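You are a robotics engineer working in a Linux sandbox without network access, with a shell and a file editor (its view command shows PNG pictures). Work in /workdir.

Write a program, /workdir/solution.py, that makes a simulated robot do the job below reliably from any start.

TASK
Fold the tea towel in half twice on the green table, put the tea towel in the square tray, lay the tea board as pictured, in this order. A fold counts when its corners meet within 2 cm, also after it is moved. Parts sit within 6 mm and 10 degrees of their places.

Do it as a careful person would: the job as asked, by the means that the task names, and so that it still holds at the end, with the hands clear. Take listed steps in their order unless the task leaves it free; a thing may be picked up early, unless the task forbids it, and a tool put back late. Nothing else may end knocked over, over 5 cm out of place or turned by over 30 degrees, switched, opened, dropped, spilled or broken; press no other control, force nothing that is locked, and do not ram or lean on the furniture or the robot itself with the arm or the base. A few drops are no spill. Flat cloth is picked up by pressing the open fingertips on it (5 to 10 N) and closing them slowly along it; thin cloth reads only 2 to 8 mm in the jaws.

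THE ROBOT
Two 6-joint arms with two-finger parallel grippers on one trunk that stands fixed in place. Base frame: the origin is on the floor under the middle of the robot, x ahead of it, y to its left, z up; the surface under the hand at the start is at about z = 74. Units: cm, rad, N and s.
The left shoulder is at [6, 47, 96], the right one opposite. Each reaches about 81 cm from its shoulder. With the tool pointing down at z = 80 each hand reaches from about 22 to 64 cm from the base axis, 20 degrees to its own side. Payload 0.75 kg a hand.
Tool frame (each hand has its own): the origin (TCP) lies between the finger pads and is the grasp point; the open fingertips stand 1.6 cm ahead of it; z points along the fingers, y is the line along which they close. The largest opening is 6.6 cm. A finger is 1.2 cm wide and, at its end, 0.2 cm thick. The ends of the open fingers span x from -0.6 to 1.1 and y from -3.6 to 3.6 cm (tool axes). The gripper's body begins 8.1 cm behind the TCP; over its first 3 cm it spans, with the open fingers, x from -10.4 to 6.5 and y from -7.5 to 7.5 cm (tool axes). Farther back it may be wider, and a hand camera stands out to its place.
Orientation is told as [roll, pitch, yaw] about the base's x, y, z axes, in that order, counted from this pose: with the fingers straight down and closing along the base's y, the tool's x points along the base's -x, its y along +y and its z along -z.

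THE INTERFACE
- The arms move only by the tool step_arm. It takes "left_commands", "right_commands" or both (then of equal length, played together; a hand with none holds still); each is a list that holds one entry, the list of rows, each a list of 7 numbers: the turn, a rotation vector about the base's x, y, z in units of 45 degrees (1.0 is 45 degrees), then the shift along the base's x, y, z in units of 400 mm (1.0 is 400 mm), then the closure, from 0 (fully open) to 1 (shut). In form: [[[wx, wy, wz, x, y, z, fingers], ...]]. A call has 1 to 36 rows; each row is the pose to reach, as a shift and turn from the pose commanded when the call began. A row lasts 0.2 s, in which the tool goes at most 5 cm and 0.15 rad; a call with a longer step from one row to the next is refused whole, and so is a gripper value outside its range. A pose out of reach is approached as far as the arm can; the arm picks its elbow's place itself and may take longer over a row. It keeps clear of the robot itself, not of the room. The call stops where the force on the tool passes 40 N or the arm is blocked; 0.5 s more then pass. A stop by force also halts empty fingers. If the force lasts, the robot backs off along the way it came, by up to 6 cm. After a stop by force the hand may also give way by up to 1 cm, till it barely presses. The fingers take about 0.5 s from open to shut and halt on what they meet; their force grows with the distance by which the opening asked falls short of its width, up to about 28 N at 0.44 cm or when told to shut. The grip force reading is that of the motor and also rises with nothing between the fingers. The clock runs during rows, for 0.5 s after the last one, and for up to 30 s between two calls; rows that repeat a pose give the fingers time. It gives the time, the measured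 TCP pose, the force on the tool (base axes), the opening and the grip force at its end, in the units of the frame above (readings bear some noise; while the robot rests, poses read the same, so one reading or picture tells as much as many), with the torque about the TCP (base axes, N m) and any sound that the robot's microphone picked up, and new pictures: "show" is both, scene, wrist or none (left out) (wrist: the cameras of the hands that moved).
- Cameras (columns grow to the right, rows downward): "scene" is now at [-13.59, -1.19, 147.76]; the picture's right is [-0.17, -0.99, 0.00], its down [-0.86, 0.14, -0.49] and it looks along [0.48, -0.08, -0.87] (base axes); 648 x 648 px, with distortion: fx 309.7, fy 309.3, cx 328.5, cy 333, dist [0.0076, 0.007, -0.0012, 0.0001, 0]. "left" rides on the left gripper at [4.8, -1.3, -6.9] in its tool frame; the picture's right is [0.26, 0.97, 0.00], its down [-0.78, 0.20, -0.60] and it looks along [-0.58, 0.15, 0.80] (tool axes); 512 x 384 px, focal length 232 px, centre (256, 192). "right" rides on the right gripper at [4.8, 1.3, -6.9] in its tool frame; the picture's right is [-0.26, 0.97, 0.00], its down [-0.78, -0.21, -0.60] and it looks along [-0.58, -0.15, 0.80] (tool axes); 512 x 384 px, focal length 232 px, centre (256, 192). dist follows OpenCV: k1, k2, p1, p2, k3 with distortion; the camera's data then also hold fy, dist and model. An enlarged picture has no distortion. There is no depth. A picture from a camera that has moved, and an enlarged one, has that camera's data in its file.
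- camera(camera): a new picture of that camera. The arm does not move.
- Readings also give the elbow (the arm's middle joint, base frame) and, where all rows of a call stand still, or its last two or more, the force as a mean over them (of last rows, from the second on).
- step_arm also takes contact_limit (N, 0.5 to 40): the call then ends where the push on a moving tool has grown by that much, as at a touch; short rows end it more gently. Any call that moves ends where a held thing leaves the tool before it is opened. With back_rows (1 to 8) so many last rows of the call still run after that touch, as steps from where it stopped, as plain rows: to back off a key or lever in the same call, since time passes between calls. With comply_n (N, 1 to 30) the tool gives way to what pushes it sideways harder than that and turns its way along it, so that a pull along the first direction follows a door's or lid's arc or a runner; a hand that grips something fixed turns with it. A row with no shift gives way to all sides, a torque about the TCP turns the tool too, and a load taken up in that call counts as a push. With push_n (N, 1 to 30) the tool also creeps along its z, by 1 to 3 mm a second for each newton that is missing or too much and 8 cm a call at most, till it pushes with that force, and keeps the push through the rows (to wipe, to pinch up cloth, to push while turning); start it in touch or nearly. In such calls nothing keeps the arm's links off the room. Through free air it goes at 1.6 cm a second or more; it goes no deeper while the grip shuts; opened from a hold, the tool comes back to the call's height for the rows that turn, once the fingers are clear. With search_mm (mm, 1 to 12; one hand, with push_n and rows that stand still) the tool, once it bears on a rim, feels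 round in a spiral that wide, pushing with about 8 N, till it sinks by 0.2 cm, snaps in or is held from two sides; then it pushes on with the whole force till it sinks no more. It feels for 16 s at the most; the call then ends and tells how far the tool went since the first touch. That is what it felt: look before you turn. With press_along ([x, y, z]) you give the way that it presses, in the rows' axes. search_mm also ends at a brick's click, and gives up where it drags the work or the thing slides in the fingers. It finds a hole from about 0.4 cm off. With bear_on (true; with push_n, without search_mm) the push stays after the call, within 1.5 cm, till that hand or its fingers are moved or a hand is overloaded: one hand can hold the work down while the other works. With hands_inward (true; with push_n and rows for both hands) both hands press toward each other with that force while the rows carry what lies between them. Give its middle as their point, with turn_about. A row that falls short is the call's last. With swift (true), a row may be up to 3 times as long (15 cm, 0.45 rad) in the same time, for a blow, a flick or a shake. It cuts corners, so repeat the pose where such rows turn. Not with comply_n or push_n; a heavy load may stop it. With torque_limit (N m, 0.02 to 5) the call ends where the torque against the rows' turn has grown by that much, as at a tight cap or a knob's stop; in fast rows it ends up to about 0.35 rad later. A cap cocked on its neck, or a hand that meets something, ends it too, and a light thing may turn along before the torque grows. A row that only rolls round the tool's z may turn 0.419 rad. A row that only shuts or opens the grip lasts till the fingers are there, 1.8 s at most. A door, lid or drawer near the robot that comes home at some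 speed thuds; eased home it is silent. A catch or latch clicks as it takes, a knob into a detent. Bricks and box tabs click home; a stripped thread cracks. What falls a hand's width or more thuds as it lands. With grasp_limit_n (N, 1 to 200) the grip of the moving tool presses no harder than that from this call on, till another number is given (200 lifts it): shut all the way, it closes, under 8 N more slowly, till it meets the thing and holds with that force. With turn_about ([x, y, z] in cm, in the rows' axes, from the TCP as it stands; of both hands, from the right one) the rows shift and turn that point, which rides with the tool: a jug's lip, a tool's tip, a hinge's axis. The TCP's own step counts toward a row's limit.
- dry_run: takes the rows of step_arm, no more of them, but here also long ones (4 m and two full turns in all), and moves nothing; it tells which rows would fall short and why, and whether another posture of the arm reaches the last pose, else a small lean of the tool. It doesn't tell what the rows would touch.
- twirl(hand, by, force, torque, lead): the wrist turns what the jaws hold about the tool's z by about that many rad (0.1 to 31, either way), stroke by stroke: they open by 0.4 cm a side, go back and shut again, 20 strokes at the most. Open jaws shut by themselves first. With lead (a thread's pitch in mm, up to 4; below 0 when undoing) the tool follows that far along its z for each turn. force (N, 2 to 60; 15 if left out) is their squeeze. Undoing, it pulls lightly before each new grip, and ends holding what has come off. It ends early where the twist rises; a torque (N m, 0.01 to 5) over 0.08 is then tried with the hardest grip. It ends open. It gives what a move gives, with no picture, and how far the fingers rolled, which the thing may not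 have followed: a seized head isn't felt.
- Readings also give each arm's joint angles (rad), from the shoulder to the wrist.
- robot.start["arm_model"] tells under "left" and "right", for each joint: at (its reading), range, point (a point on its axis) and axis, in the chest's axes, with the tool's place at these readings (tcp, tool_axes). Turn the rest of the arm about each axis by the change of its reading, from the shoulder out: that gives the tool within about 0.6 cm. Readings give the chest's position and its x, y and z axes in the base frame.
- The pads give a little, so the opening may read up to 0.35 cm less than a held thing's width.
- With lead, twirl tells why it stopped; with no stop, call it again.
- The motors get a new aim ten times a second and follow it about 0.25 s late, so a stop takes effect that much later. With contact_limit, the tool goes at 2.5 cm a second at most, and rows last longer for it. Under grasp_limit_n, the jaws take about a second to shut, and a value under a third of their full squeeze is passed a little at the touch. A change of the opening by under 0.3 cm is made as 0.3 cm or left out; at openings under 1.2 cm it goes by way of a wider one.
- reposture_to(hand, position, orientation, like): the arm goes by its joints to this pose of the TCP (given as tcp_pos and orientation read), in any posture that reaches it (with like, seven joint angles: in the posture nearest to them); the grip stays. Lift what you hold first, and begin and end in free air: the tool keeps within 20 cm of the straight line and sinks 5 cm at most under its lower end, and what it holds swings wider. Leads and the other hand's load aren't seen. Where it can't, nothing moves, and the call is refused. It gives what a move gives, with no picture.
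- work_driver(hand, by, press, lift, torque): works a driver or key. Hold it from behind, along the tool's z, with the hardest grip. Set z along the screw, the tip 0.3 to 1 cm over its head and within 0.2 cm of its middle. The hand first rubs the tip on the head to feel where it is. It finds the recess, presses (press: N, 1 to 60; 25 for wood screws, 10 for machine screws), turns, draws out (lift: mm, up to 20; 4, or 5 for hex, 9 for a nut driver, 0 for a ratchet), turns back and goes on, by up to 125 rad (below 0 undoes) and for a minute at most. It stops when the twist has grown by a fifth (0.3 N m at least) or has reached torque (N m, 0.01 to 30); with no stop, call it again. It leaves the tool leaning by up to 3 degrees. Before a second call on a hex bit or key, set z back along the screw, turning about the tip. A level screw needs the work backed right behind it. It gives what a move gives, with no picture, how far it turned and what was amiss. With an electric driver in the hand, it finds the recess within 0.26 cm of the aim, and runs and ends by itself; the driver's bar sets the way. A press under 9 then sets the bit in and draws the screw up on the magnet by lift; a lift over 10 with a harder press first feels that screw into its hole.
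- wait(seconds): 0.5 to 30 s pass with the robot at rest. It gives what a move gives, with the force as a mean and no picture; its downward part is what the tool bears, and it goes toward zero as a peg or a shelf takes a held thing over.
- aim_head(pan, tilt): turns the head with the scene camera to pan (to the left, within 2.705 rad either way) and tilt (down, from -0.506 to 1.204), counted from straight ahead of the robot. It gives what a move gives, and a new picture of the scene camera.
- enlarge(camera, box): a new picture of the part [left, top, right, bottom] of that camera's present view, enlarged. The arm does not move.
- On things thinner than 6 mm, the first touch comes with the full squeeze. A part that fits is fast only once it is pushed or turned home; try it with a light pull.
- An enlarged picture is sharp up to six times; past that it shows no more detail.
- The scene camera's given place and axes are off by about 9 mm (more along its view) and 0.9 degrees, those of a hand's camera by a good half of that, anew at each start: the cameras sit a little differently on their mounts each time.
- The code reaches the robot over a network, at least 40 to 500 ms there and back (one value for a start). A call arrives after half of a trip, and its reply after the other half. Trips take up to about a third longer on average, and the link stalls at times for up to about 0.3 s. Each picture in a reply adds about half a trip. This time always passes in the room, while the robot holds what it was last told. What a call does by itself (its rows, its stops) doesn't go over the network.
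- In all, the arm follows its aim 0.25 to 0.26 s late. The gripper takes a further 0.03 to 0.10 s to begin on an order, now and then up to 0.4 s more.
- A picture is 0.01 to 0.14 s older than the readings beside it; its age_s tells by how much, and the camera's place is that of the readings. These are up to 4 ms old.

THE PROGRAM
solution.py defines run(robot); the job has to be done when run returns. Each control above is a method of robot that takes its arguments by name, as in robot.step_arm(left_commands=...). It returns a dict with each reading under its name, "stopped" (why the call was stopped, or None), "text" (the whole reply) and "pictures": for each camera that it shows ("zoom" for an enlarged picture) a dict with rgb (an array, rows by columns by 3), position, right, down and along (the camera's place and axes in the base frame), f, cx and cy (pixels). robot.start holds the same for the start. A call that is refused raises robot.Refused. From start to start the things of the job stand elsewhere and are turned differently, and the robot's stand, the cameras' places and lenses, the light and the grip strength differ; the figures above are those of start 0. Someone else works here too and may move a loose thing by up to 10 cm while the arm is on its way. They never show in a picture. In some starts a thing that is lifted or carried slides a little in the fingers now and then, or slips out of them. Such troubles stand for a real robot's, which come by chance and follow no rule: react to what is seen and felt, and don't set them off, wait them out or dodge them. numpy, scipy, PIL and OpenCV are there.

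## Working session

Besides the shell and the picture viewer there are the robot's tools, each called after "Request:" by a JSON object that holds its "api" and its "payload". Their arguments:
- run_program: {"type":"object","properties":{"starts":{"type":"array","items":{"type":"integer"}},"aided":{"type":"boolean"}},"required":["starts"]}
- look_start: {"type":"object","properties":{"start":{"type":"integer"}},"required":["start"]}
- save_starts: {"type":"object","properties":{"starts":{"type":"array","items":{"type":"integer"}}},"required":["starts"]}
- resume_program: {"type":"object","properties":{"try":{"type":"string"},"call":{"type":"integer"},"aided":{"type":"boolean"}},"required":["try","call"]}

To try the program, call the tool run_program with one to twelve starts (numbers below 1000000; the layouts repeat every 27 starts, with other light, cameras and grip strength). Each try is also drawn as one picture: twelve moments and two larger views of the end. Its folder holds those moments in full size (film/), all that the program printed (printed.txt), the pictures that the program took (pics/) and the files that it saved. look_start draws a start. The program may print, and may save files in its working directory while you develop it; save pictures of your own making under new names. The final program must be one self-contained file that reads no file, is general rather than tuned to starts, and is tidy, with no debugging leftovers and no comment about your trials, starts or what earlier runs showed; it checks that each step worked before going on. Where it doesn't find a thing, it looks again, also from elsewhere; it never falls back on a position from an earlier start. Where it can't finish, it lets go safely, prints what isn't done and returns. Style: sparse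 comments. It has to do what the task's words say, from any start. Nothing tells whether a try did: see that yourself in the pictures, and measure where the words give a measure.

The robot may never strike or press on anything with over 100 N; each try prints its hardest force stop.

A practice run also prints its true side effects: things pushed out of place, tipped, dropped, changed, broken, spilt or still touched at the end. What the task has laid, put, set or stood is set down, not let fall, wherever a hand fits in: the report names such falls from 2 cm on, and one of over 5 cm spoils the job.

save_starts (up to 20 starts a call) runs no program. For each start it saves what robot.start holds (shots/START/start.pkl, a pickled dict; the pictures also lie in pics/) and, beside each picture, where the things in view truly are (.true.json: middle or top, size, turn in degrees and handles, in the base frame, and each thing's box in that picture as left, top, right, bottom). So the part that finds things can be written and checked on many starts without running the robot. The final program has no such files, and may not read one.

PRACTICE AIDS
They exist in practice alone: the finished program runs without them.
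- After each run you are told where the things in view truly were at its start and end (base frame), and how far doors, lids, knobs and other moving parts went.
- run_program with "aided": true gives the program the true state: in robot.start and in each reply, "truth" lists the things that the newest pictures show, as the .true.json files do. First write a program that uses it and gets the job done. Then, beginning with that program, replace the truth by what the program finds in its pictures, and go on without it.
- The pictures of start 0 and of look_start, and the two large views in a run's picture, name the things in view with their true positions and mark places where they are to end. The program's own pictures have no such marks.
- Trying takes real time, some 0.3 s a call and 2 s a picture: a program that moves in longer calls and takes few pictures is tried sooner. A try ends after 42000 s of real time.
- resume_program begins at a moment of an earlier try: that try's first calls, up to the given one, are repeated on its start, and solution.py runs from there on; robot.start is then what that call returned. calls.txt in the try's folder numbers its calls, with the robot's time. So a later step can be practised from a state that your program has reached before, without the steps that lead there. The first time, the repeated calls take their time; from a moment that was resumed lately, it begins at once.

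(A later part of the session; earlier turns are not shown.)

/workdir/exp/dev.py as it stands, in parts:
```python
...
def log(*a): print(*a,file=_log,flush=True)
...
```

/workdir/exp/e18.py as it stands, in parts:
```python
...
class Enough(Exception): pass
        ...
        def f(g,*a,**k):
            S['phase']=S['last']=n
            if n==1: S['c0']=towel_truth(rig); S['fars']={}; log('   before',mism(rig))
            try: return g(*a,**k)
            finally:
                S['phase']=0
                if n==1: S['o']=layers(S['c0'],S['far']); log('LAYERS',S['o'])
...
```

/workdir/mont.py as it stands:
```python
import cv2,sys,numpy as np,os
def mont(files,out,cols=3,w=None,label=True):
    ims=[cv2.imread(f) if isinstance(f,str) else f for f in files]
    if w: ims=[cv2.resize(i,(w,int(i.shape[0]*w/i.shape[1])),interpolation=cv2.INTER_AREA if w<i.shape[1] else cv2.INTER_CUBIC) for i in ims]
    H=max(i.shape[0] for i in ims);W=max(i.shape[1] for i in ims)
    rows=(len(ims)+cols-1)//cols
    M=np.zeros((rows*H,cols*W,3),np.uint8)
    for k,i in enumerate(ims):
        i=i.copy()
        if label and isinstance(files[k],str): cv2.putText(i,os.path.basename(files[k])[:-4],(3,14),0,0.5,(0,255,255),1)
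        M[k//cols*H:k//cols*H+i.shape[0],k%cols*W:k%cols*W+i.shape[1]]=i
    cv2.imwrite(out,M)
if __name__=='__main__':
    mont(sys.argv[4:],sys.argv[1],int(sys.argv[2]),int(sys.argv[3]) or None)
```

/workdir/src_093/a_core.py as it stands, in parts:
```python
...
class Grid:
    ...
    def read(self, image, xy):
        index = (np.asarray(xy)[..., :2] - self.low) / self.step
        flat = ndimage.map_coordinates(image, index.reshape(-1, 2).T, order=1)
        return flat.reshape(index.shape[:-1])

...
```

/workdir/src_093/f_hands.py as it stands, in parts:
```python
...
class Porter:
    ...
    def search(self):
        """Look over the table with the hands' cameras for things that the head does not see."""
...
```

```bash
cd /workdir && grep -n '@ stage' runs/093_start*/log.txt | cut -c9-260; cat tl.py stv.py
```

```text
_start132/log.txt:89:   @ stage 1 A(34.7,-0.5,z0.1) T(33.9,-0.8,z0.2) U(59.0,-14.2,z0.3) B(59.5,-14.4,z0.1) [-0.5 14.   0.2 15.1] 1.1 1.5 ev 0.82 corners [[34.6, -0.1], [28.7, -12.5], [53.1, -26.7], [60.3, -14.3]]
_start132/log.txt:103:   @ stage 0 A(27.3,-2.3,z0.1) T(26.8,-3.0,z0.2) U(55.2,-3.2,z0.3) B(55.7,-3.3,z0.1) [-0.4 13.5 -0.  15.1] 1.1 1.7 ev 0.78 corners [[27.2, -2.2], [27.4, -16.1], [55.2, -16.7], [56.5, -2.6]]
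_start133/log.txt:78:   @ stage 1 A(26.9,-1.8,z0.1) T(26.6,-0.6,z0.2) U(55.2,-0.2,z0.2) B(55.4,-0.6,z0.1) [ 0.1 14.7  0.1 14.4] 0.5 0.6 ev 0.84 corners [[26.8, -0.4], [27.0, -14.7], [55.9, -14.4], [55.5, -0.0]]
_start133/log.txt:132:   @ stage 2 A(54.2,-1.0,z0.9) T(54.8,-0.7,z0.6) U(54.8,0.4,z0.2) B(54.8,0.1,z0.1) [ 0.3  0.1  0.9 -0.4] 0.5 0.8 ev 0.78 corners [[41.1, -0.3], [41.9, -14.9], [56.3, -14.7], [54.9, 0.4]]
_start133/log.txt:160:   @ stage 3 A(63.8,26.2,z1.8) T(64.5,26.1,z1.3) U(64.6,27.2,z0.7) B(63.8,27.2,z0.6) [ 0.5  0.3  0.8 -0.4] 0.7 1.0 ev 0.76 corners [[52.2, 32.0], [46.9, 18.3], [60.4, 12.8], [65.1, 27.0]]
_start134/log.txt:68:   @ stage 1 A(26.5,6.0,z0.1) T(26.3,6.4,z0.3) U(54.9,6.1,z0.2) B(55.1,5.9,z0.1) [-0.4 14.2  0.3 14.7] 0.6 0.8 ev 0.83 corners [[26.7, 6.6], [26.6, -7.3], [55.0, -8.0], [55.7, 6.6]]
_start134/log.txt:122:   @ stage 2 A(54.6,6.9,z0.7) T(54.6,7.1,z0.4) U(54.8,7.3,z0.2) B(55.0,7.2,z0.1) [ 0.3  0.1  0.4 -0.4] 0.3 0.5 ev 0.78 corners [[41.4, 7.6], [41.1, -6.9], [55.5, -7.2], [55.3, 7.4]]
_start134/log.txt:150:   @ stage 3 A(63.1,43.7,z1.1) T(63.3,43.8,z0.9) U(63.5,43.7,z0.8) B(63.7,43.4,z0.6) [ 0.1 -0.3  0.1  0.2] 0.7 1.1 ev 0.73 corners [[51.9, 35.9], [60.4, 24.3], [72.1, 31.9], [64.0, 43.9]]
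_start135/log.txt:74:   @ stage 1 A(26.8,4.6,z0.1) T(26.2,5.3,z0.2) U(54.8,5.3,z0.2) B(55.1,5.1,z0.1) [-0.1 14.4 -0.  14.7] 0.6 0.5 ev 0.84 corners [[26.3, 5.5], [26.4, -8.7], [55.1, -8.7], [55.3, 5.5]]
_start135/log.txt:126:   @ stage 2 A(54.4,4.5,z0.9) T(54.8,4.8,z0.7) U(55.1,4.6,z0.2) B(55.3,4.5,z0.1) [ 0.3 -0.  -0.1 -0.2] 0.4 0.6 ev 0.80 corners [[41.5, 5.2], [41.0, -9.4], [55.2, -9.4], [55.5, 4.7]]
_start135/log.txt:156:   @ stage 3 A(63.4,32.1,z1.6) T(63.6,32.3,z1.2) U(64.1,31.8,z0.6) B(63.0,31.8,z0.6) [ 0.4 -0.1  0.1 -0.1] 0.6 0.9 ev 0.76 corners [[51.0, 29.0], [54.2, 14.7], [67.8, 18.7], [64.6, 32.7]]
_start136/log.txt:74:   @ stage 1 A(32.9,-0.7,z0.1) T(33.0,-0.4,z0.3) U(60.9,-6.4,z0.3) B(61.0,-6.5,z0.1) [ 0.1 14.2 -0.  14.5] 0.6 0.8 ev 0.85 corners [[33.5, 0.4], [30.5, -13.7], [58.3, -20.2], [61.5, -6.4]]
_start136/log.txt:88:   @ stage 1 A(25.7,0.0,z0.1) T(25.7,0.3,z0.3) U(54.2,0.5,z0.3) B(54.3,0.5,z0.1) [ 0.3 14.6 -0.3 14.5] 0.5 0.7 ev 0.85 corners [[26.0, 0.9], [25.9, -13.7], [54.7, -13.3], [54.8, 0.7]]
_start136/log.txt:138:   @ stage 2 A(53.5,0.9,z0.9) T(53.7,0.9,z0.8) U(53.9,1.2,z0.2) B(53.8,1.1,z0.1) [ 0.4  0.   0.  -0.2] 0.3 0.5 ev 0.80 corners [[40.3, 1.1], [40.5, -13.5], [54.8, -13.0], [54.3, 1.2]]
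_start136/log.txt:153:   @ stage 2 A(43.5,0.5,z0.9) T(44.2,0.3,z0.8) U(44.4,0.7,z0.2) B(44.2,0.6,z0.1) [ 0.3 -0.1 -0.   0. ] 0.3 0.5 ev 0.81 corners [[30.4, 1.2], [30.6, -13.4], [44.8, -13.5], [44.7, 0.7]]
_start136/log.txt:181:   @ stage 3 A(62.7,22.7,z1.3) T(63.1,22.7,z1.1) U(63.3,22.6,z0.7) B(63.2,22.5,z0.6) [ 0.8  0.   0.  -0.2] 0.6 0.8 ev 0.76 corners [[49.9, 24.7], [48.2, 9.8], [62.4, 8.5], [63.8, 22.7]]
_start137/log.txt:86:   @ stage 0 A(26.8,3.9,z0.2) T(27.6,7.7,z0.1) U(56.4,5.9,z0.3) B(55.1,5.6,z0.1) [ 1.8 14.5 -0.7 15.2] 0.8 0.9 ev 0.85 corners [[27.1, 7.8], [27.1, -8.3], [55.9, -7.2], [56.5, 6.3]]
_start138/log.txt:114:   @ stage 1 A(26.9,5.1,z0.1) T(26.5,5.9,z0.2) U(55.2,6.2,z0.1) B(55.4,5.8,z0.1) [-0.  14.   0.3 14.6] 0.6 0.5 ev 0.84 corners [[27.4, 6.6], [27.4, -7.6], [55.6, -8.2], [56.2, 6.3]]
_start138/log.txt:160:   @ stage 2 A(54.5,6.2,z1.0) T(54.9,6.5,z0.5) U(54.9,6.6,z0.3) B(54.8,6.4,z0.1) [ 0.3  0.2  0.1 -0.1] 0.3 0.5 ev 0.79 corners [[41.8, 6.7], [41.5, -7.9], [55.9, -7.9], [56.0, 6.4]]
_start139/log.txt:83:   @ stage 1 A(28.0,6.5,z0.1) T(27.8,6.8,z0.2) U(56.4,6.8,z0.2) B(56.2,6.9,z0.1) [ 0.  14.4 -0.1 14.5] 0.4 0.5 ev 0.84 corners [[28.0, 7.2], [28.0, -7.1], [56.7, -7.1], [56.7, 7.1]]
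_start139/log.txt:97:   @ stage 1 A(26.3,11.6,z0.1) T(26.1,11.9,z0.2) U(54.6,11.6,z0.3) B(54.6,11.7,z0.1) [-0.1 14.6 -0.2 14.8] 0.3 0.4 ev 0.84 corners [[26.1, 12.1], [26.4, -2.0], [55.2, -2.3], [55.2, 11.7]]
_start139/log.txt:144:   @ stage 2 A(54.2,12.0,z0.8) T(54.2,12.0,z0.6) U(54.7,11.9,z0.2) B(54.3,11.9,z0.1) [ 0.3  0.2 -0.  -0.6] 0.3 0.4 ev 0.78 corners [[41.1, 12.3], [40.9, -2.3], [55.3, -2.2], [54.8, 12.0]]
_start139/log.txt:159:   @ stage 2 A(51.4,9.2,z0.8) T(51.5,9.2,z0.6) U(52.0,9.1,z0.2) B(51.7,9.1,z0.1) [ 0.4 -0.1  0.  -0. ] 0.4 0.5 ev 0.80 corners [[38.0, 9.3], [38.5, -5.3], [52.7, -5.0], [52.2, 9.3]]
_start139/log.txt:187:   @ stage 3 A(50.2,44.9,z1.1) T(50.6,44.7,z1.0) U(51.1,44.4,z0.6) B(50.0,44.2,z0.6) [ 0.7  0.3  0.7 -0.6] 0.5 0.7 ev 0.82 corners [[37.8, 46.6], [35.3, 31.8], [49.8, 30.2], [51.4, 45.1]]
_start140/log.txt:93:   @ stage 1 A(30.4,-1.1,z0.1) T(31.4,0.2,z0.2) U(58.9,-7.0,z0.2) B(58.5,-7.4,z0.1) [ 0.3 14.3 -0.3 15.2] 0.8 1.1 ev 0.84 corners [[30.8, 1.0], [28.0, -13.3], [55.7, -20.2], [59.2, -6.6]]
_start140/log.txt:107:   @ stage 1 A(26.7,-3.1,z0.1) T(27.5,-1.7,z0.2) U(55.5,-2.8,z0.2) B(55.2,-3.3,z0.1) [ 0.  14.5 -0.2 15. ] 0.8 0.9 ev 0.83 corners [[26.6, -1.7], [26.3, -16.0], [55.1, -16.4], [55.8, -2.4]]
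_start140/log.txt:154:   @ stage 2 A(55.0,-4.1,z0.7) T(54.7,-3.2,z0.9) U(55.6,-2.8,z0.2) B(55.2,-3.3,z0.1) [ 0.2 -1.5  0.7 -0. ] 0.6 0.7 ev 0.64 corners [[41.5, -2.2], [42.6, -16.6], [55.3, -17.7], [55.7, -2.7]]
_start140/log.txt:169:   @ stage 2 A(43.2,-2.1,z0.7) T(43.0,-1.5,z0.8) U(43.8,-1.0,z0.2) B(43.4,-1.5,z0.1) [ 0.5 -0.8  0.7  0.3] 0.7 0.9 ev 0.78 corners [[29.3, -1.9], [31.6, -16.5], [45.1, -15.8], [43.8, -0.9]]
_start140/log.txt:195:   @ stage 3 A(65.7,19.6,z1.1) T(66.0,20.0,z1.0) U(66.5,20.2,z0.6) B(65.8,20.3,z0.6) [-0.3 -0.1  0.4 -0.1] 0.9 1.1 ev 0.64 corners [[52.4, 20.6], [52.8, 6.6], [66.9, 5.7], [66.6, 20.3]]
_start141/log.txt:153:   @ stage 1 A(26.6,4.3,z0.1) T(26.3,4.6,z0.4) U(54.9,4.0,z0.2) B(55.2,3.8,z0.1) [ 0.2 14.4  0.1 14.5] 0.5 0.5 ev 0.84 corners [[26.5, 5.1], [26.2, -9.3], [54.8, -10.0], [55.2, 4.3]]
_start141/log.txt:208:   @ stage 2 A(54.4,4.0,z1.0) T(54.8,4.4,z0.5) U(55.0,4.4,z0.2) B(54.9,4.5,z0.1) [ 0.2  0.1  0.  -0.2] 0.2 0.4 ev 0.77 corners [[41.2, 5.2], [40.4, -9.3], [54.8, -9.7], [55.3, 4.5]]
_start142/log.txt:82:   @ stage 1 A(27.1,5.7,z0.1) T(27.4,6.2,z0.2) U(55.8,6.1,z0.2) B(55.9,5.8,z0.1) [-0.1 14.1  0.4 14.7] 0.4 0.5 ev 0.84 corners [[27.1, 6.3], [27.2, -7.8], [55.6, -8.0], [56.0, 6.6]]
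_start142/log.txt:129:   @ stage 2 A(55.1,6.5,z0.7) T(54.8,6.2,z0.4) U(54.5,7.7,z0.2) B(54.5,7.3,z0.1) [ 0.1 -1.9  0.7 -0.4] 0.6 0.7 ev 0.67 corners [[41.6, 8.0], [41.8, -6.4], [54.2, -7.5], [55.4, 7.4]]
_start142/log.txt:159:   @ stage 3 A(59.3,34.6,z1.0) T(59.3,34.4,z0.9) U(59.0,35.0,z0.8) B(58.6,34.5,z0.6) [ 0.7  0.   0.1 -0.8] 0.5 0.7 ev 0.77 corners [[45.9, 33.5], [47.6, 18.6], [61.7, 20.9], [59.3, 35.1]]
_start143/log.txt:73:   @ stage 1 A(27.6,2.9,z0.1) T(27.5,3.8,z0.3) U(56.0,3.4,z0.3) B(56.2,3.6,z0.1) [ 0.3 14.4 -0.1 14.7] 0.4 0.6 ev 0.85 corners [[27.6, 3.9], [27.8, -10.7], [56.5, -10.5], [56.5, 3.7]]
_start143/log.txt:124:   @ stage 2 A(56.1,3.4,z0.9) T(56.4,3.8,z0.4) U(56.8,3.5,z0.2) B(56.5,3.7,z0.1) [ 0.3 -2.   0.1 -0.6] 0.5 0.3 ev 0.62 corners [[43.3, 4.5], [44.3, -10.1], [56.5, -10.4], [57.0, 3.9]]
_start143/log.txt:139:   @ stage 2 A(48.6,4.7,z0.8) T(49.0,4.9,z0.4) U(49.4,4.7,z0.2) B(49.2,4.9,z0.1) [ 0.4 -2.1 -0.   0. ] 0.6 0.4 ev 0.76 corners [[35.4, 5.0], [37.8, -9.4], [49.9, -9.2], [49.6, 5.0]]
_start143/log.txt:160:   @ stage 2 A(49.3,5.4,z0.9) T(49.6,5.3,z0.2) U(49.9,5.0,z0.2) B(49.7,5.0,z0.1) [ 0.6 -2.   0.1 -0.4] 0.6 0.5 ev 0.75 corners [[36.7, 6.2], [37.9, -8.5], [50.2, -9.2], [50.4, 5.2]]
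_start143/log.txt:190:   @ stage 0 A(65.9,27.9,z1.1) T(66.1,27.8,z0.7) U(66.2,27.4,z0.6) B(65.4,27.4,z0.6) [ 1.3  0.3  0.8 -1.5] 0.8 1.1 ev 0.78 corners [[54.3, 30.7], [50.6, 15.6], [65.0, 13.3], [66.9, 28.2]]
import sys,glob,cv2,numpy as np,os
from mont import mont
run=sys.argv[1]; tags=sys.argv[2].split(','); ims=[]
for s in sys.argv[3:]:
    d=f'runs/{run}_start{s}'; fs=sorted(glob.glob(d+'/s[0-9]*.png'),key=lambda f:int(os.path.basename(f)[1:].split('_')[0].split('.')[0]))
    for t in tags:
        nxt=t.endswith('+'); t0=t.rstrip('+'); k=[i for i,f in enumerate(fs) if f.endswith('_'+t0+'.png')]
        if not k or k[-1]+nxt>=len(fs): ims.append(np.zeros((10,10,3),np.uint8)+0); ims[-1]=cv2.resize(ims[-1],(W,W)); continue
        im=cv2.imread(fs[k[-1]+nxt]); W=int(os.environ.get('W',330))
        if t0[-1] in 'LR': im=np.uint8(255*(im[::-1,::-1]/255)**.5)
        im=cv2.resize(im,(W,W*im.shape[0]//im.shape[1]),interpolation=cv2.INTER_AREA); cv2.putText(im,s+' '+t,(5,16),0,.55,(0,255,255),2); ims.append(im)
mont(ims,'pics/a.png',int(os.environ.get('C',len(tags))))
# stv.py RUN start[:k,k] ... : the look judged at the k-th stage call
from d26 import *
run=sys.argv[1]; ims=[]; W=int(os.environ.get('W',380)); H=float(os.environ.get('H',17))
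for a in sys.argv[2:]:
    s,ks=(a.split(':')+[''])[:2]; d=f'runs/{run}_start{s}'; L=open(d+'/log.txt').read().split('\n')
    snaps=[(i,int(l[1:].split()[0])) for i,l in enumerate(L) if re.match(r'#\d+ t=\S+ rt=\d+ SNAP \[',l)]
    st=[i for i,l in enumerate(L) if l.startswith('   @ stage')]
    for k in (map(int,ks.split(',')) if ks else range(len(st))):
        n=[n for i,n in snaps if i<st[k]][-1]; v,cl=cloth_of(d+'/s%03d.png'%n); h=H if cl.area>300 else H*.72
        im=top(v,cl.middle,h,2*h/W,z=pickle.load(open(d+'/s%03d.pkl'%n,'rb'))['floor']+.1,marks=v.corners); im=cv2.resize(np.uint8(255*(im/255)**.7),(W,W))
        try: cv2.polylines(im,[np.int32((cl.middle+h-cl.corners)[:,::-1]*W/2/h)],True,(255,255,0),1)
        except Trouble: pass
        cv2.putText(im,f'{s}:{k} #{n} st{L[st[k]].split()[2]} %.0f,%.0f'%tuple(cl.middle),(3,13),0,.5,(255,255,0),1); ims.append(im[...,::-1].copy())
mont(ims,'pics/a.png',int(os.environ.get('C',4)))
```

```bash
cd /workdir && W=380 C=4 python stv.py 093 132 137 143:1,3,4 133:1,2 135:2 140:2,4 142:1 && cat d28.py d29.py | head -80
```

```text
import re,glob,sys
rows=[]
for d in sorted(glob.glob('runs/0[78][0-9]_start*')):
    try: L=open(d+'/log.txt').read().split('\n')
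    except: continue
    for i,l in enumerate(L):
        m=re.match(r'>>> (fold2|tray) stage (\d) (\S+) (.*)',l)
        if m and float(m[3])<4.5 and 'T-A' not in m[4]:
            p=L[i-1]; f=re.search(r'\) (\[.*?\]) (\S+) (\S+) ev (\S+)',p)
            rows.append((m[1],float(m[3]),m[2],d[5:],f and f.groups(),m[4]))
for r in sorted(rows): print(*r[:4],*(r[4] or ()),r[5] if r[1]>1.65 else '')
from d26 import *
import glob
ims=[]; W=260; rows=[]
for d in sorted(glob.glob('runs/0[78][0-9]_start*')):
    try: L=open(d+'/log.txt').read().split('\n')
    except: continue
    snaps=[(i,int(l[1:].split()[0])) for i,l in enumerate(L) if re.match(r'#\d+ t=\S+ rt=\d+ SNAP \[',l)]
    for i,l in enumerate(L):
        m=re.match(r'>>> (tray) stage (\d) (\S+) (.*)',l)
        if not m: continue
        n=[n for j,n in snaps if j<i][-1]
        try:
            P=pickle.load(open(d+'/s%03d.pkl'%n,'rb'))
            if P['floor']<=TABLE: continue
            v,cl=cloth_of(d+'/s%03d.png'%n)
        except Exception as e: print(d,n,e); continue
        try: s,st,la=cl.flaws(TOWEL/2,TOWEL/2); f=f'{np.round(s,1)} stray {st:.1f} lack {la:.1f} ev {cl.evenness():.2f} area {cl.area/TOWEL**2*4:.2f}'
        except Trouble: f='-'
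        c=v.corners.mean(0)[:2]; tp=min(cl.tips,key=lambda t:norm(cl.outline[t[0]]-c))
        h=12; im=top(v,cl.middle,h,2*h/W,z=P['floor']+.1,marks=v.corners); im=cv2.resize(np.uint8(255*(im/255)**.7),(W,W))
        cv2.putText(im,f'{d[5:8]}:{d[14:]} {m[3]}',(3,13),0,.5,(255,255,0),1); rows.append((float(m[3]),d[5:],f,np.round(tp[1:],2),im[...,::-1].copy()))
rows.sort(key=lambda r:r[0])
for r in rows: print(*r[:4])
mont([r[4] for r in rows],'pics/a.png',6)
```

View /workdir/pics/a.png

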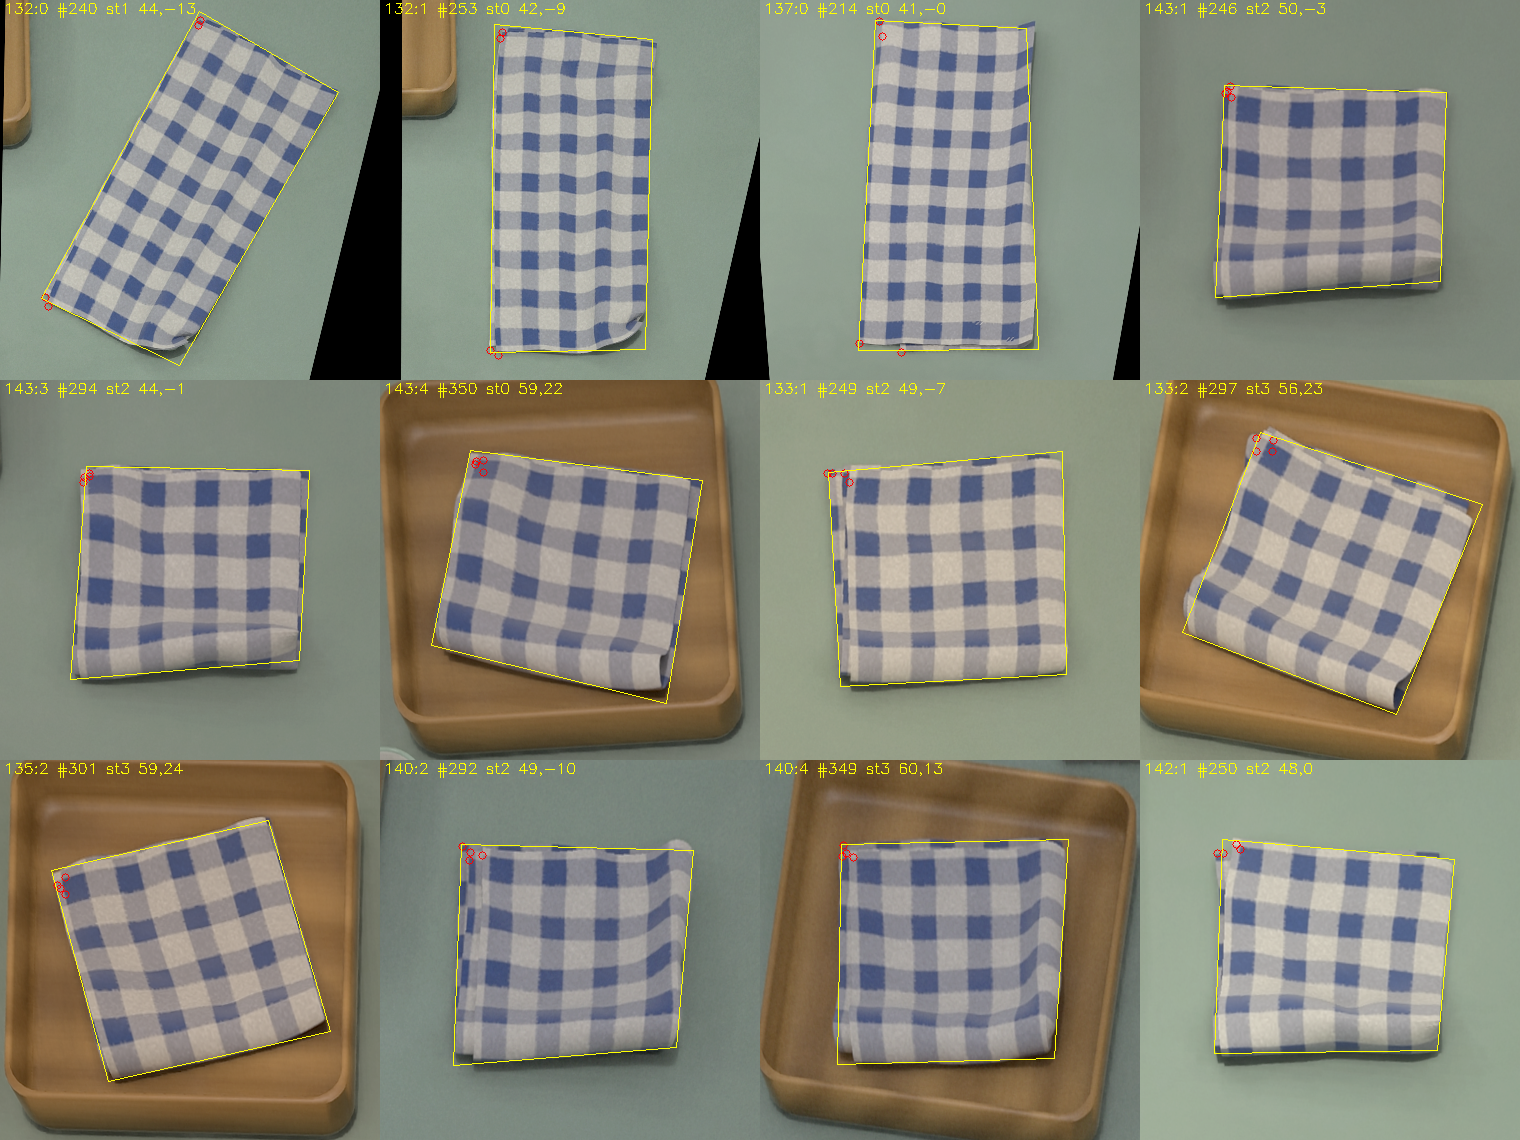

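```bash
cd /workdir && sed -i "s#runs/0\[78\]\[0-9\]_start\*#runs/0[789][0-9]_start*#" d28.py d29.py && python d28.py | cut -c1-200
```

```text
fold2 0.8 2 093_start134 [ 0.3  0.1  0.4 -0.4] 0.3 0.5 0.78 
fold2 0.8 2 093_start139 [ 0.3  0.2 -0.  -0.6] 0.3 0.4 0.78 
fold2 0.9 2 088_start112 [ 0.1  0.1  0.1 -0.1] 0.3 0.5 0.80 
fold2 0.9 2 089_start120 [ 0.2 -1.5  0.  -1.5] 0.3 0.2 0.74 
fold2 0.9 2 093_start136 [ 0.4  0.   0.  -0.2] 0.3 0.5 0.80 
fold2 1.0 2 078_start40 [ 0.1 -0.3  0.1 -0.1] 0.5 0.4 0.27 
fold2 1.0 2 080_start82 [ 0.4  0.  -0.2 -0. ] 0.3 0.5 0.43 
fold2 1.0 2 093_start138 [ 0.3  0.2  0.1 -0.1] 0.3 0.5 0.79 
fold2 1.0 2 093_start143 [ 0.3 -2.   0.1 -0.6] 0.5 0.3 0.62 
fold2 1.1 2 083_start54 [-0.2  0.5  0.6  0. ] 0.5 0.7 0.60 
fold2 1.1 2 088_start108 [-0.1  0.2  0.5 -0. ] 0.3 0.5 0.80 
fold2 1.1 2 088_start116 [-0.1 -0.1  0.2 -0.1] 0.3 0.5 0.80 
fold2 1.1 2 089_start123 [ 0.1 -0.3  0.2  0.2] 0.5 0.5 0.79 
fold2 1.1 2 089_start130 [ 0.4  0.3  0.3 -0.1] 0.6 0.7 0.75 
fold2 1.1 2 090_start123 [ 0.2 -0.4  0.1  0.3] 0.6 0.5 0.80 
fold2 1.1 2 091_start123 [ 0.1 -0.3  0.1  0.2] 0.6 0.5 0.79 
fold2 1.1 2 092_start123 [ 0.1 -0.3  0.1  0.2] 0.6 0.5 0.80 
fold2 1.1 2 093_start141 [ 0.2  0.1  0.  -0.2] 0.2 0.4 0.77 
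fold2 1.2 2 088_start111 [0.1 0.  0.9 0.1] 0.7 0.9 0.80 
fold2 1.2 2 088_start118 [-0.  -1.2  0.2 -0.9] 0.4 0.5 0.69 
fold2 1.2 2 089_start121 [ 0.2 -0.1  0.1  0.1] 0.3 0.4 0.79 
fold2 1.2 2 089_start122 [ 0.5 -0.1 -0.1  0.2] 0.4 0.5 0.78 
fold2 1.2 2 093_start135 [ 0.3 -0.  -0.1 -0.2] 0.4 0.6 0.80 
fold2 1.3 2 080_start81 [ 0.3 -0.   0.6  0.1] 0.6 0.9 0.43 
fold2 1.3 2 080_start84 [ 0.3 -1.8  0.8 -0.3] 0.3 0.4 0.13 
fold2 1.3 2 080_start99 [ 0.7  0.2  0.7 -0.4] 0.8 0.8 0.30 
fold2 1.3 2 083_start54 [-0.  -0.   0.3 -0.2] 1.1 0.3 0.56 
fold2 1.4 2 080_start107 [ 0.3 -1.7  0.   0.6] 0.4 0.6 0.05 
fold2 1.5 2 088_start110 [ 0.2 -0.1  0.4  0. ] 0.4 0.5 0.77 
fold2 1.5 2 093_start140 [ 0.2 -1.5  0.7 -0. ] 0.6 0.7 0.64 
fold2 1.5 2 093_start142 [ 0.1 -1.9  0.7 -0.4] 0.6 0.7 0.67 
fold2 1.6 2 080_start100 [0.2 0.  1.2 0.1] 0.9 1.2 0.50 
fold2 1.6 2 080_start106 [ 0.4 -0.2  0.7 -0.4] 0.3 0.5 0.47 
fold2 1.6 2 080_start86 [ 0.4  0.4  0.8 -0.7] 0.6 0.8 0.06 
fold2 1.7 2 086_start76 [ 0.7 -1.5  0.4 -0.4] 0.5 0.7 0.24 A(0.3,-1.1,z0.6) T(-0.1,0.5,z0.4) U(0.3,0.4,z0.2) B(-0.4,0.1,z0.1) top 3.0
fold2 1.7 2 087_start55 [ 0.5 -0.2  0.6 -0.2] 0.5 0.7 0.25 A(-0.2,-0.9,z0.6) T(-0.4,0.1,z0.5) U(0.5,0.6,z0.2) B(0.0,0.2,z0.1) top 2.1
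fold2 1.7 2 089_start126 [ 0.4 -0.2  0.2 -0. ] 0.7 0.7 0.76 A(-0.6,-0.1,z1.0) T(-0.6,0.5,z0.6) U(0.5,0.1,z0.2) B(0.5,-0.7,z0.1) top 2.1
fold2 1.7 2 093_start133 [ 0.3  0.1  0.9 -0.4] 0.5 0.8 0.78 A(-0.5,-0.7,z0.9) T(0.1,-0.4,z0.6) U(0.1,0.7,z0.2) B(0.1,0.4,z0.1) top 2.0
fold2 1.8 2 088_start117 [ 0.  -0.1  0.5 -0.1] 0.4 0.5 0.78 A(-0.6,-0.2,z1.4) T(-0.4,0.3,z0.4) U(0.5,0.0,z0.2) B(0.6,-0.2,z0.1) top 1.7
fold2 1.9 0 083_start59 [ 0.1 -0.1  1.5 -0.4] 1.3 1.7 0.45 A(-0.5,-0.8,z0.7) T(0.1,-0.8,z0.5) U(0.3,0.8,z0.2) B(-0.1,0.8,z0.1) top 2.3
fold2 1.9 0 083_start74 [ 0.2 -1.3  1.5 -1. ] 1.1 1.1 0.20 A(-0.5,0.3,z1.3) T(0.1,0.9,z0.4) U(-0.1,-0.2,z0.1) B(0.5,-1.0,z0.3) top 3.9
fold2 1.9 2 083_start61 [ 0.   0.2  1.  -0.3] 0.6 0.9 0.43 A(-0.6,0.5,z0.9) T(-0.5,0.5,z0.5) U(0.5,-0.3,z0.2) B(0.8,-0.5,z0.1) top 1.9
fold2 1.9 2 089_start127 [ 0.5  0.2  0.5 -0.2] 0.7 0.7 0.79 A(-0.1,-1.0,z1.5) T(0.1,-0.3,z1.7) U(-0.2,0.6,z1.3) B(0.3,0.7,z0.7) top 2.0
fold2 2.0 0 083_start73 [-0.3 -0.5  1.5 -0.8] 1.0 1.3 -0.02 A(-0.8,1.0,z1.0) T(0.3,-0.3,z0.4) U(0.0,-0.4,z0.3) B(0.5,-0.3,z0.1) top 2.5
fold2 2.8 2 083_start71 [ 0.2 -1.1  0.4 -1.8] 1.0 0.5 0.16 A(-0.4,-0.8,z2.5) T(0.0,0.0,z1.9) U(0.0,0.5,z0.2) B(0.4,0.3,z0.1) top 2.5
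fold2 3.8 2 080_start101 [ 0.5  0.8  1.5 -1.4] 0.7 0.8 0.19 A(-0.6,-2.2,z1.5) T(0.7,0.4,z0.9) U(-0.1,1.4,z0.4) B(0.2,0.4,z0.5) top 2.9
fold2 4.3 2 078_start42 [ 0.5  1.2 -0.7 -1.8] 1.0 1.5 0.08 A(-2.1,-0.3,z1.9) T(-0.2,-1.9,z1.1) U(1.5,1.1,z0.1) B(1.0,1.1,z0.1) top 4.8
tray 0.7 2 089_start121 [ 0.3 -0.1 -0.1 -0.3] 0.3 0.5 0.78 
tray 0.7 3 078_start40 [-0.1 -0.2  0.   0.3] 0.6 0.8 0.37 
tray 0.7 3 080_start82 [ 0.6  0.3  0.3 -0.4] 0.5 0.8 0.38 
tray 0.8 2 089_start121 [ 0.5  0.2 -0.1 -0.6] 0.5 0.7 0.75 
tray 0.8 3 083_start54 [ 0.1  0.5 -0.  -0.9] 1.0 0.6 0.52 
tray 0.8 3 093_start134 [ 0.1 -0.3  0.1  0.2] 0.7 1.1 0.73 
tray 0.8 3 093_start142 [ 0.7  0.   0.1 -0.8] 0.5 0.7 0.77 
tray 0.9 0 093_start143 [ 1.3  0.3  0.8 -1.5] 0.8 1.1 0.78 
tray 0.9 2 093_start139 [ 0.4 -0.1  0.  -0. ] 0.4 0.5 0.80 
tray 0.9 3 089_start122 [ 0.2 -0.2  0.3  0.2] 0.5 0.7 0.78 
tray 0.9 3 093_start136 [ 0.8  0.   0.  -0.2] 0.6 0.8 0.76 
tray 1.0 2 080_start82 [ 0.3 -0.2 -0.1  0.3] 0.3 0.5 0.61 
tray 1.0 2 093_start143 [ 0.4 -2.1 -0.   0. ] 0.6 0.4 0.76 
tray 1.0 2 093_start143 [ 0.6 -2.   0.1 -0.4] 0.6 0.5 0.75 
tray 1.1 3 090_start123 [-0.3 -0.4 -0.3 -0. ] 0.8 0.9 0.64 
tray 1.1 3 093_start139 [ 0.7  0.3  0.7 -0.6] 0.5 0.7 0.82 
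tray 1.1 3 093_start140 [-0.3 -0.1  0.4 -0.1] 0.9 1.1 0.64 
tray 1.2 0 080_start84 [-0.2  1.2 -0.7 -0.5] 1.6 1.4 -0.38 
tray 1.2 2 087_start55 [ 0.2  0.1 -0.5 -0.4] 0.9 0.8 0.28 
tray 1.2 2 089_start126 [ 0.1  0.2 -0.1 -0.3] 0.6 0.7 0.79 
tray 1.2 2 089_start126 [-0.   0.   0.5  0.1] 0.4 0.6 0.82 
tray 1.2 2 093_start136 [ 0.3 -0.1 -0.   0. ] 0.3 0.5 0.81 
tray 1.2 3 089_start126 [ 0.1  0.4  0.7 -0.3] 0.5 0.7 0.78 
tray 1.3 2 093_start140 [ 0.5 -0.8  0.7  0.3] 0.7 0.9 0.78 
tray 1.3 3 093_start135 [ 0.4 -0.1  0.1 -0.1] 0.6 0.9 0.76 
tray 1.4 2 080_start86 [ 0.2 -0.1  0.8  0.1] 0.6 0.7 0.52 
tray 1.4 2 080_start99 [ 0.7 -0.   0.5  0.1] 0.7 0.8 0.62 
tray 1.4 3 080_start106 [ 1.4 -0.3  1.  -0.5] 0.7 0.9 0.33 
tray 1.4 3 080_start86 [ 0.3 -0.1 -0.  -0.3] 0.3 0.5 0.31 
tray 1.4 3 088_start108 [0.2 0.1 0.5 0. ] 0.7 1.1 0.75 
tray 1.4 3 088_start117 [ 0.1  0.4  0.4 -0.7] 0.7 1.0 0.73 
tray 1.5 3 088_start116 [ 0.7  0.2  1.  -0.4] 0.5 0.7 0.74 
tray 1.6 0 088_start111 [ 0.1  0.4 -1.  -1.1] 1.8 1.2 0.60 
tray 1.6 0 088_start112 [ 1.1 -0.1  1.5 -0.2] 0.6 1.0 0.78 
tray 1.6 0 091_start123 [-2.2 -1.6  0.6 -1.8] 2.6 0.2 0.53 
tray 1.7 3 088_start110 [ 0.5  0.  -0.1  0.5] 0.5 0.7 0.72 A(0.1,0.0,z2.1) T(0.6,0.0,z1.5) U(-0.1,-0.1,z0.6) B(-0.6,0.0,z0.6) top 3.1
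tray 1.7 3 093_start133 [ 0.5  0.3  0.8 -0.4] 0.7 1.0 0.76 A(-0.3,-0.5,z1.8) T(0.4,-0.5,z1.3) U(0.3,0.6,z0.7) B(-0.5,0.4,z0.6) top 2.6
tray 1.8 2 089_start126 [ 0.3 -0.   0.3  0.2] 0.5 0.7 0.80 A(-0.7,0.1,z1.0) T(-0.5,0.5,z0.6) U(0.6,0.2,z0.1) B(0.7,-0.7,z0.1) top 1.8
tray 1.9 0 083_start54 [0.  3.  0.  1.8] 1.2 1.0 0.12 A(-0.5,0.8,z1.0) T(-0.4,0.6,z0.6) U(0.8,-0.5,z0.7) B(0.2,-0.8,z0.6) top 5.2
tray 1.9 3 088_start118 [ 0.5 -1.3  0.4 -0.9] 0.3 0.4 0.72 A(0.6,0.0,z1.4) T(0.1,0.1,z0.9) U(0.3,0.2,z0.6) B(-1.1,-0.3,z0.6) top 3.2
tray 2.0 0 080_start107 [ 0.3  0.  -0.5 -0.4] 0.9 1.3 -0.03 A(0.1,-0.4,z2.2) T(0.4,-0.4,z2.2) U(-0.0,0.4,z1.0) B(-0.5,0.4,z0.6) top 2.8
tray 2.3 3 080_start100 [-0.3  0.2 -0.3 -0.4] 1.2 1.3 0.16 A(0.3,-0.7,z2.4) T(0.3,-0.4,z1.3) U(-0.3,0.7,z0.7) B(-0.3,0.4,z0.6) top 3.2
tray 2.5 0 083_start71 [ 0.3 -0.5  1.2 -1.7] 1.7 0.6 0.32 A(0.6,-0.6,z2.7) T(0.4,0.4,z1.5) U(-0.6,0.2,z0.7) B(-0.4,0.0,z0.6) top 3.8
tray 2.9 0 080_start101 [-0.2  0.9 -2.   2. ] 1.5 2.3 0.21 A(-1.0,-0.5,z2.5) T(1.2,-0.1,z0.6) U(-0.5,0.8,z0.1) B(0.3,-0.2,z0.4) top 4.1
tray 3.3 3 089_start120 [ 0.2 -0.9 -0.1 -1.2] 0.6 0.9 0.64 A(0.7,-0.3,z0.8) T(1.0,-0.5,z0.6) U(0.4,0.2,z0.6) B(-2.1,0.5,z0.6) top 3.1
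tray 3.5 0 080_start81 [ 0.9  1.1 -0.4  0.3] 1.9 3.0 -0.02 A(0.7,0.7,z1.4) T(0.7,0.7,z0.9) U(-0.4,0.8,z0.1) B(-0.9,-2.3,z0.6) top 5.0
```

```bash
cd /workdir && cat > d39.py <<'E'
import re,glob,sys
rows=[]
for d in sorted(glob.glob('runs/0[789][0-9]_start*')):
    try: L=open(d+'/log.txt').read().split('\n')
    except: continue
    for i,l in enumerate(L):
        m=re.match(r'>>> (fold1) stage (\d) (\S+) (.*)',l)
        if m:
            p=L[i-1]; f=re.search(r'\) (\[.*?\]) (\S+) (\S+) ev (\S+)',p)
            rows.append((m[1],float(m[3]),m[2],d[5:],f and f.groups(),m[4]))
for r in sorted(rows): print(*r[1:4],*(r[4] or ()),r[5])
E
python d39.py | cut -c1-170; sed -n '/flat after/,/fold1/p' runs/093_start137/log.txt | cut -c1-250 | head -40
```

```text
0.4 1 093_start136 [ 0.1 14.2 -0.  14.5] 0.6 0.8 0.85 T-A [0.1 0.3] U-B [-0.1  0.1]
0.4 1 093_start139 [ 0.  14.4 -0.1 14.5] 0.4 0.5 0.84 T-A [-0.2  0.3] U-B [ 0.2 -0.1]
0.5 1 080_start82 [ 0.  14.3  0.1 14.6] 0.4 0.6 0.76 T-A [0.2 0.4] U-B [0.1 0.2]
0.5 1 080_start99 [-0.3 14.3  0.1 14.8] 1.0 1.4 0.76 T-A [ 0.3 -0.1] U-B [0.4 0.2]
0.5 1 083_start54 [-0.3 14.4  0.1 14.7] 0.4 0.4 0.77 T-A [-0.3 -0.1] U-B [-0.5 -0.1]
0.5 1 088_start109 [-0.  14.2  0.1 14.7] 0.5 0.7 0.85 T-A [0.3 0.4] U-B [ 0.  -0.1]
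0.5 1 088_start115 [-0.2 13.9  0.4 14.6] 0.5 0.7 0.83 T-A [0.1 0.4] U-B [-0.1  0.3]
0.5 1 093_start134 [-0.4 14.2  0.3 14.7] 0.6 0.8 0.83 T-A [-0.2  0.4] U-B [-0.2  0.2]
0.5 1 093_start141 [ 0.2 14.4  0.1 14.5] 0.5 0.5 0.84 T-A [-0.3  0.3] U-B [-0.3  0.2]
0.6 1 080_start106 [ 0.1 14.4 -0.2 14.5] 0.4 0.6 0.77 T-A [-0.1  0.6] U-B [-0.4  0.2]
0.6 1 083_start54 [-0.3 13.8 -0.1 14.3] 0.3 0.3 0.79 T-A [-0.2  0.5] U-B [-0.1 -0.1]
0.6 1 083_start61 [ 0.1 14.3 -0.  14.6] 0.3 0.5 0.77 T-A [-0.3  0.3] U-B [-0.5  0.4]
0.6 1 088_start110 [-0.1 14.1  0.2 14.7] 0.5 0.7 0.84 T-A [0.3 0.4] U-B [-0.3  0.2]
0.6 1 089_start122 [ 0.  14.  -0.1 15. ] 0.3 0.6 0.84 T-A [-0.2  0.5] U-B [-0.3  0. ]
0.6 1 093_start142 [-0.1 14.1  0.4 14.7] 0.4 0.5 0.84 T-A [0.3 0.5] U-B [-0.1  0.3]
0.7 1 078_start40 [-0.6 14.1  0.3 14.7] 0.7 0.6 0.58 T-A [-0.6  0.4] U-B [-0.6  0.4]
0.7 1 080_start100 [-0.4 14.4  0.3 14.7] 0.4 0.6 0.70 T-A [0.2 0.5] U-B [0.2 0.4]
0.7 1 080_start84 [ 0.1 14.3  0.2 14.7] 0.7 0.6 0.78 T-A [-0.1  0.7] U-B [0.1 0.6]
0.7 1 088_start108 [-0.  14.1  0.1 14.9] 0.5 0.8 0.84 T-A [0.4 0.6] U-B [-0.1 -0.4]
0.7 1 088_start111 [ 0.1 14.1  0.2 14.8] 0.9 0.5 0.84 T-A [-0.1  0.7] U-B [0.  0.5]
0.7 1 088_start116 [-0.3 14.5  0.2 14.3] 0.4 0.6 0.83 T-A [0.1 0.7] U-B [-0.5 -0.5]
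0.7 1 088_start118 [-0.  14.5 -0.1 14.5] 0.5 0.7 0.84 T-A [0.5 0.5] U-B [ 0.3 -0.1]
0.8 1 078_start31 [-0.3 14.   0.  14.9] 1.0 1.4 0.55 T-A [-0.4 -0.7] U-B [-0.5  0.4]
0.8 1 078_start46 [-0.2 14.3  0.1 14.4] 0.4 0.6 0.42 T-A [-0.3  0.7] U-B [ 0.2 -0.2]
0.8 1 080_start107 [ 0.1 13.9  0.2 14.5] 0.4 0.5 0.74 T-A [-0.4  0.7] U-B [-0.2  0.4]
0.8 1 080_start81 [ 0.1 14.2  0.1 14.8] 0.6 0.6 0.76 T-A [-0.3  0.7] U-B [-0.2  0.4]
0.8 1 089_start120 [-0.  14.3  0.1 14.5] 0.4 0.6 0.85 T-A [-0.3  0.7] U-B [-0.1  0.2]
0.8 1 089_start121 [-0.  14.1  0.2 14.5] 0.7 0.5 0.83 T-A [0.  0.8] U-B [-0.3  0.3]
0.9 1 078_start66 [ 0.1 14.4 -0.1 14.5] 0.4 0.7 0.70 T-A [0.  0.9] U-B [ 0.1 -0.6]
0.9 1 083_start73 [-0.9 13.9  0.4 15.1] 0.7 0.7 0.54 T-A [-0.6  0.1] U-B [-0.8  0. ]
0.9 1 083_start74 [-0.4 14.2  0.2 14.9] 0.6 0.9 0.35 T-A [0.4 0.8] U-B [ 0.3 -0.1]
0.9 1 088_start112 [ 0.1 14.3 -0.2 15. ] 0.5 0.7 0.83 T-A [0.  0.7] U-B [-0.3 -0.8]
0.9 1 093_start132 [-0.5 14.   0.2 15.1] 1.1 1.5 0.82 T-A [-0.8 -0.3] U-B [-0.5  0.2]
0.9 1 093_start135 [-0.1 14.4 -0.  14.7] 0.6 0.5 0.84 T-A [-0.6  0.7] U-B [-0.3  0.2]
0.9 1 093_start138 [-0.  14.   0.3 14.6] 0.6 0.5 0.84 T-A [-0.4  0.8] U-B [-0.2  0.4]
0.9 1 093_start143 [ 0.3 14.4 -0.1 14.7] 0.4 0.6 0.85 T-A [-0.1  0.9] U-B [-0.2 -0.2]
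1.0 1 078_start34 [-0.2 14.1  0.2 15.4] 0.5 0.6 0.73 T-A [0.9 0.5] U-B [0.8 0.3]
1.0 1 088_start113 [-0.8 14.1 -0.1 15.2] 1.0 0.7 0.84 T-A [0.8 0.6] U-B [0.2 0.1]
1.0 1 089_start123 [-0.2 14.3 -0.  14.7] 0.7 0.5 0.84 T-A [-0.6  0.8] U-B [-0.2  0.3]
1.1 1 078_start42 [-0.2 14.6  0.1 15.1] 0.5 0.7 0.77 T-A [0.5 1. ] U-B [0.5 0.1]
1.1 1 080_start86 [-0.  13.9  0.1 15. ] 0.6 0.9 0.75 T-A [0.7 0.9] U-B [ 0.2 -0.1]
1.1 1 083_start71 [-0.6 13.8  0.3 14.9] 0.8 1.1 0.48 T-A [-0.4  0.9] U-B [-0.6  0.8]
1.2 1 088_start113 [-0.5 14.1 -0.5 15.6] 0.7 0.9 0.84 T-A [1.  0.7] U-B [ 0.2 -0.5]
1.2 1 088_start117 [ 0.1 14.3  0.2 14.7] 0.5 0.4 0.85 T-A [-0.4  1.1] U-B [-0.2  0.4]
1.2 1 089_start126 [-0.1 13.7 -0.  15.1] 1.0 0.7 0.83 T-A [0.2 1.2] U-B [0.1 0.7]
1.2 1 093_start133 [ 0.1 14.7  0.1 14.4] 0.5 0.6 0.84 T-A [-0.3  1.2] U-B [-0.2  0.4]
1.3 0 078_start45 [ 0.6 13.1 -1.1 15.9] 1.4 1.6 0.66 T-A [0.6 1.2] U-B [ 0.3 -0.2]
1.3 1 083_start55 [-0.4 14.3  0.2 15.4] 0.6 0.9 0.40 T-A [0.9 0.9] U-B [0.8 0.4]
1.3 1 083_start70 [-0.8 13.6  0.3 14.9] 0.8 0.8 0.49 T-A [-0.1  0.6] U-B [-0.5 -0.3]
1.4 1 083_start59 [-0.7 14.4  0.1 15.2] 0.8 1.3 0.14 T-A [1.2 0.8] U-B [ 0.4 -0.1]
1.4 1 083_start78 [-1.2 14.4  0.5 15.4] 1.2 0.9 0.31 T-A [-1.3  0.4] U-B [-0.5  0.9]
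1.4 1 089_start125 [ 0.2 14.7  0.1 14.4] 0.6 0.8 0.85 T-A [-0.6  1.2] U-B [-0.4  0.5]
1.5 1 078_start47 [ 0.3 13.7 -0.4 14.5] 0.8 1.0 0.57 T-A [0.1 1.5] U-B [-0.5  0.3]
1.5 1 089_start127 [-0.4 13.4  0.2 14.8] 0.7 0.7 0.79 T-A [-0.4  1.4] U-B [-0.8  0.2]
1.6 1 089_start130 [ 0.3 14.1  0.1 14.7] 1.0 0.7 0.82 T-A [-0.5  1.5] U-B [-0.5  0.7]
1.6 1 093_start140 [ 0.3 14.3 -0.3 15.2] 0.8 1.1 0.84 T-A [1.  1.3] U-B [0.4 0.4]
1.7 1 083_start74 [-0.  14.5 -0.  14.7] 1.0 0.9 0.78 T-A [-0.7  1.3] U-B [-0.5  1.1]
1.7 1 083_start76 [ 0.2 14.1 -0.  15.3] 0.7 1.0 0.53 T-A [0.5 1.6] U-B [0.6 0.2]
1.9 1 083_start78 [-0.3 14.5 -0.2 14.6] 1.0 1.5 0.54 T-A [ 0.4 -1.9] U-B [-0.6  0.7]
2.1 0 078_start49 [-0.4 14.3  0.4 16.1] 1.4 1.7 0.13 T-A [1.3 1.6] U-B [1.3 0.4]
2.3 1 083_start72 [-0.3 14.3  0.1 14.6] 0.5 0.8 0.19 T-A [-0.5 -2.2] U-B [-0.2  0.1]
2.6 0 078_start37 [ 0.3 14.7 -0.4 14.4] 0.5 0.5 -0.01 T-A [ 0.1 -2.6] U-B [ 0.  -0.2]
2.6 1 080_start105 [ 0.1 14.5  0.2 15.3] 1.0 1.0 0.40 T-A [1.1 1.2] U-B [1.1 2.4]
3.0 0 083_start73 [-0.3 14.5  0.1 15.3] 1.7 2.1 0.26 T-A [2.9 0.7] U-B [ 0.9 -1. ]
3.0 1 080_start101 [-0.1 14.1 -0.  14.3] 0.8 0.5 0.71 T-A [-2.   2.3] U-B [-0.5  1.3]
3.1 0 083_start59 [-0.5 13.4  0.2 14.8] 1.6 2.2 -0.14 T-A [-3.1  0.4] U-B [-1.  1.]
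3.2 0 083_start71 [-0.5 14.6  0.9 15.9] 1.4 1.4 -0.11 T-A [1.7 0.3] U-B [ 1.5 -2.8]
3.9 0 093_start137 [ 1.8 14.5 -0.7 15.2] 0.8 0.9 0.85 T-A [0.8 3.8] U-B [1.3 0.3]
4.7 0 083_start61 [ 0.3 14.  -1.5 13.1] 1.4 1.3 -0.36 T-A [-2.9  3.7] U-B [-1.7  1.6]
27.1 0 089_start131 [14.  13.5 12.9 12.7] 1.0 0.8 0.64 T-A [26.5 -5.6] U-B [26.2 -6. ]
28.0 0 089_start131 [14.5 14.  12.5 12.7] 1.3 0.6 0.75 T-A [26.4 -5.5] U-B [27.3 -6.2]
>>> flat after 6 t 281.6
#179-179 t=281.6 rt=1017 iron  (0,2) 0.90 0.40 -> 
   slide [('left', array([56.85, 10.67]), np.float64(0.38), array([1.36, 1.22])), ('right', array([ 32.53, -11.14]), np.float64(0.0), array([-1.36, -1.22]))]
#191 t=295.9 rt=1065 SNAP [[32.2, 15.0, 0.1], [29.6, -13.2, 0.1], [57.8, -14.6, 0.1], [60.2, 13.5, 0.1]] top 75.5
STATE st192 call 192 t 299.4
   area 0.97
#179-192 t=299.4 rt=1068 iron  (3,1) -1.00 1.00 -> 
   before [28.0, 28.2, 28.2, 28.3, 39.1, 40.6]
   halving right 3.5887455392753718 (array([41.25, -0.5 ,  0.  ]), 'right', 0.15, 0.2)
#202 t=334.2 pinch True [('left', array([46.6 , 12.28]), -96, 0, 'tip-aim', array([-0.02, -0.07,  0.16]), 0.5), ('right', array([ 44.09, -11.84]), -96, 0, 'tip-aim', array([-0.44, -0.23,  0.23]), 0.22)]
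#192-209 t=355.8 rt=1401 fold_once  -> None
LAYERS [3, 0, 1, 2]
#214 t=356.9 rt=1412 SNAP [[26.8, 3.9, 0.2], [55.1, 5.6, 0.1], [56.4, 5.9, 0.3], [27.6, 7.7, 0.1]] top 75.4
STATE st215 call 215 t 360.4
   area 0.53
   @ stage 0 A(26.8,3.9,z0.2) T(27.6,7.7,z0.1) U(56.4,5.9,z0.3) B(55.1,5.6,z0.1) [ 1.8 14.5 -0.7 15.2] 0.8 0.9 ev 0.85 corners [[27.1, 7.8], [27.1, -8.3], [55.9, -7.2], [56.5, 6.3]]
>>> fold1 stage 0 3.9 T-A [0.8 3.8] U-B [1.3 0.3]
>>> flat after 6 t 585.3
   slide [('left', array([31.59,  9.57]), np.float64(0.0), array([-0.97,  0.96])), ('right', array([ 54.56, -13.23]), np.float64(0.21), array([ 0.97, -0.96]))]
#342 t=599.5 rt=2642 SNAP [[29.1, -16.6, 0.1], [28.8, 11.9, 0.7], [57.0, 12.5, 0.1], [57.3, -16.1, 0.1]] top 74.8
STATE st343 call 343 t 602.8
   area 1.01
#330-343 t=602.8 rt=2644 iron  (0,2) 0.90 0.40 -> 
   slide [('left', array([54.97, 10.19]), np.float64(0.38), array([0.77, 0.8 ])), ('right', array([ 31.33, -14.35]), np.float64(0.0), array([-0.77, -0.8 ]))]
>>> enough
```

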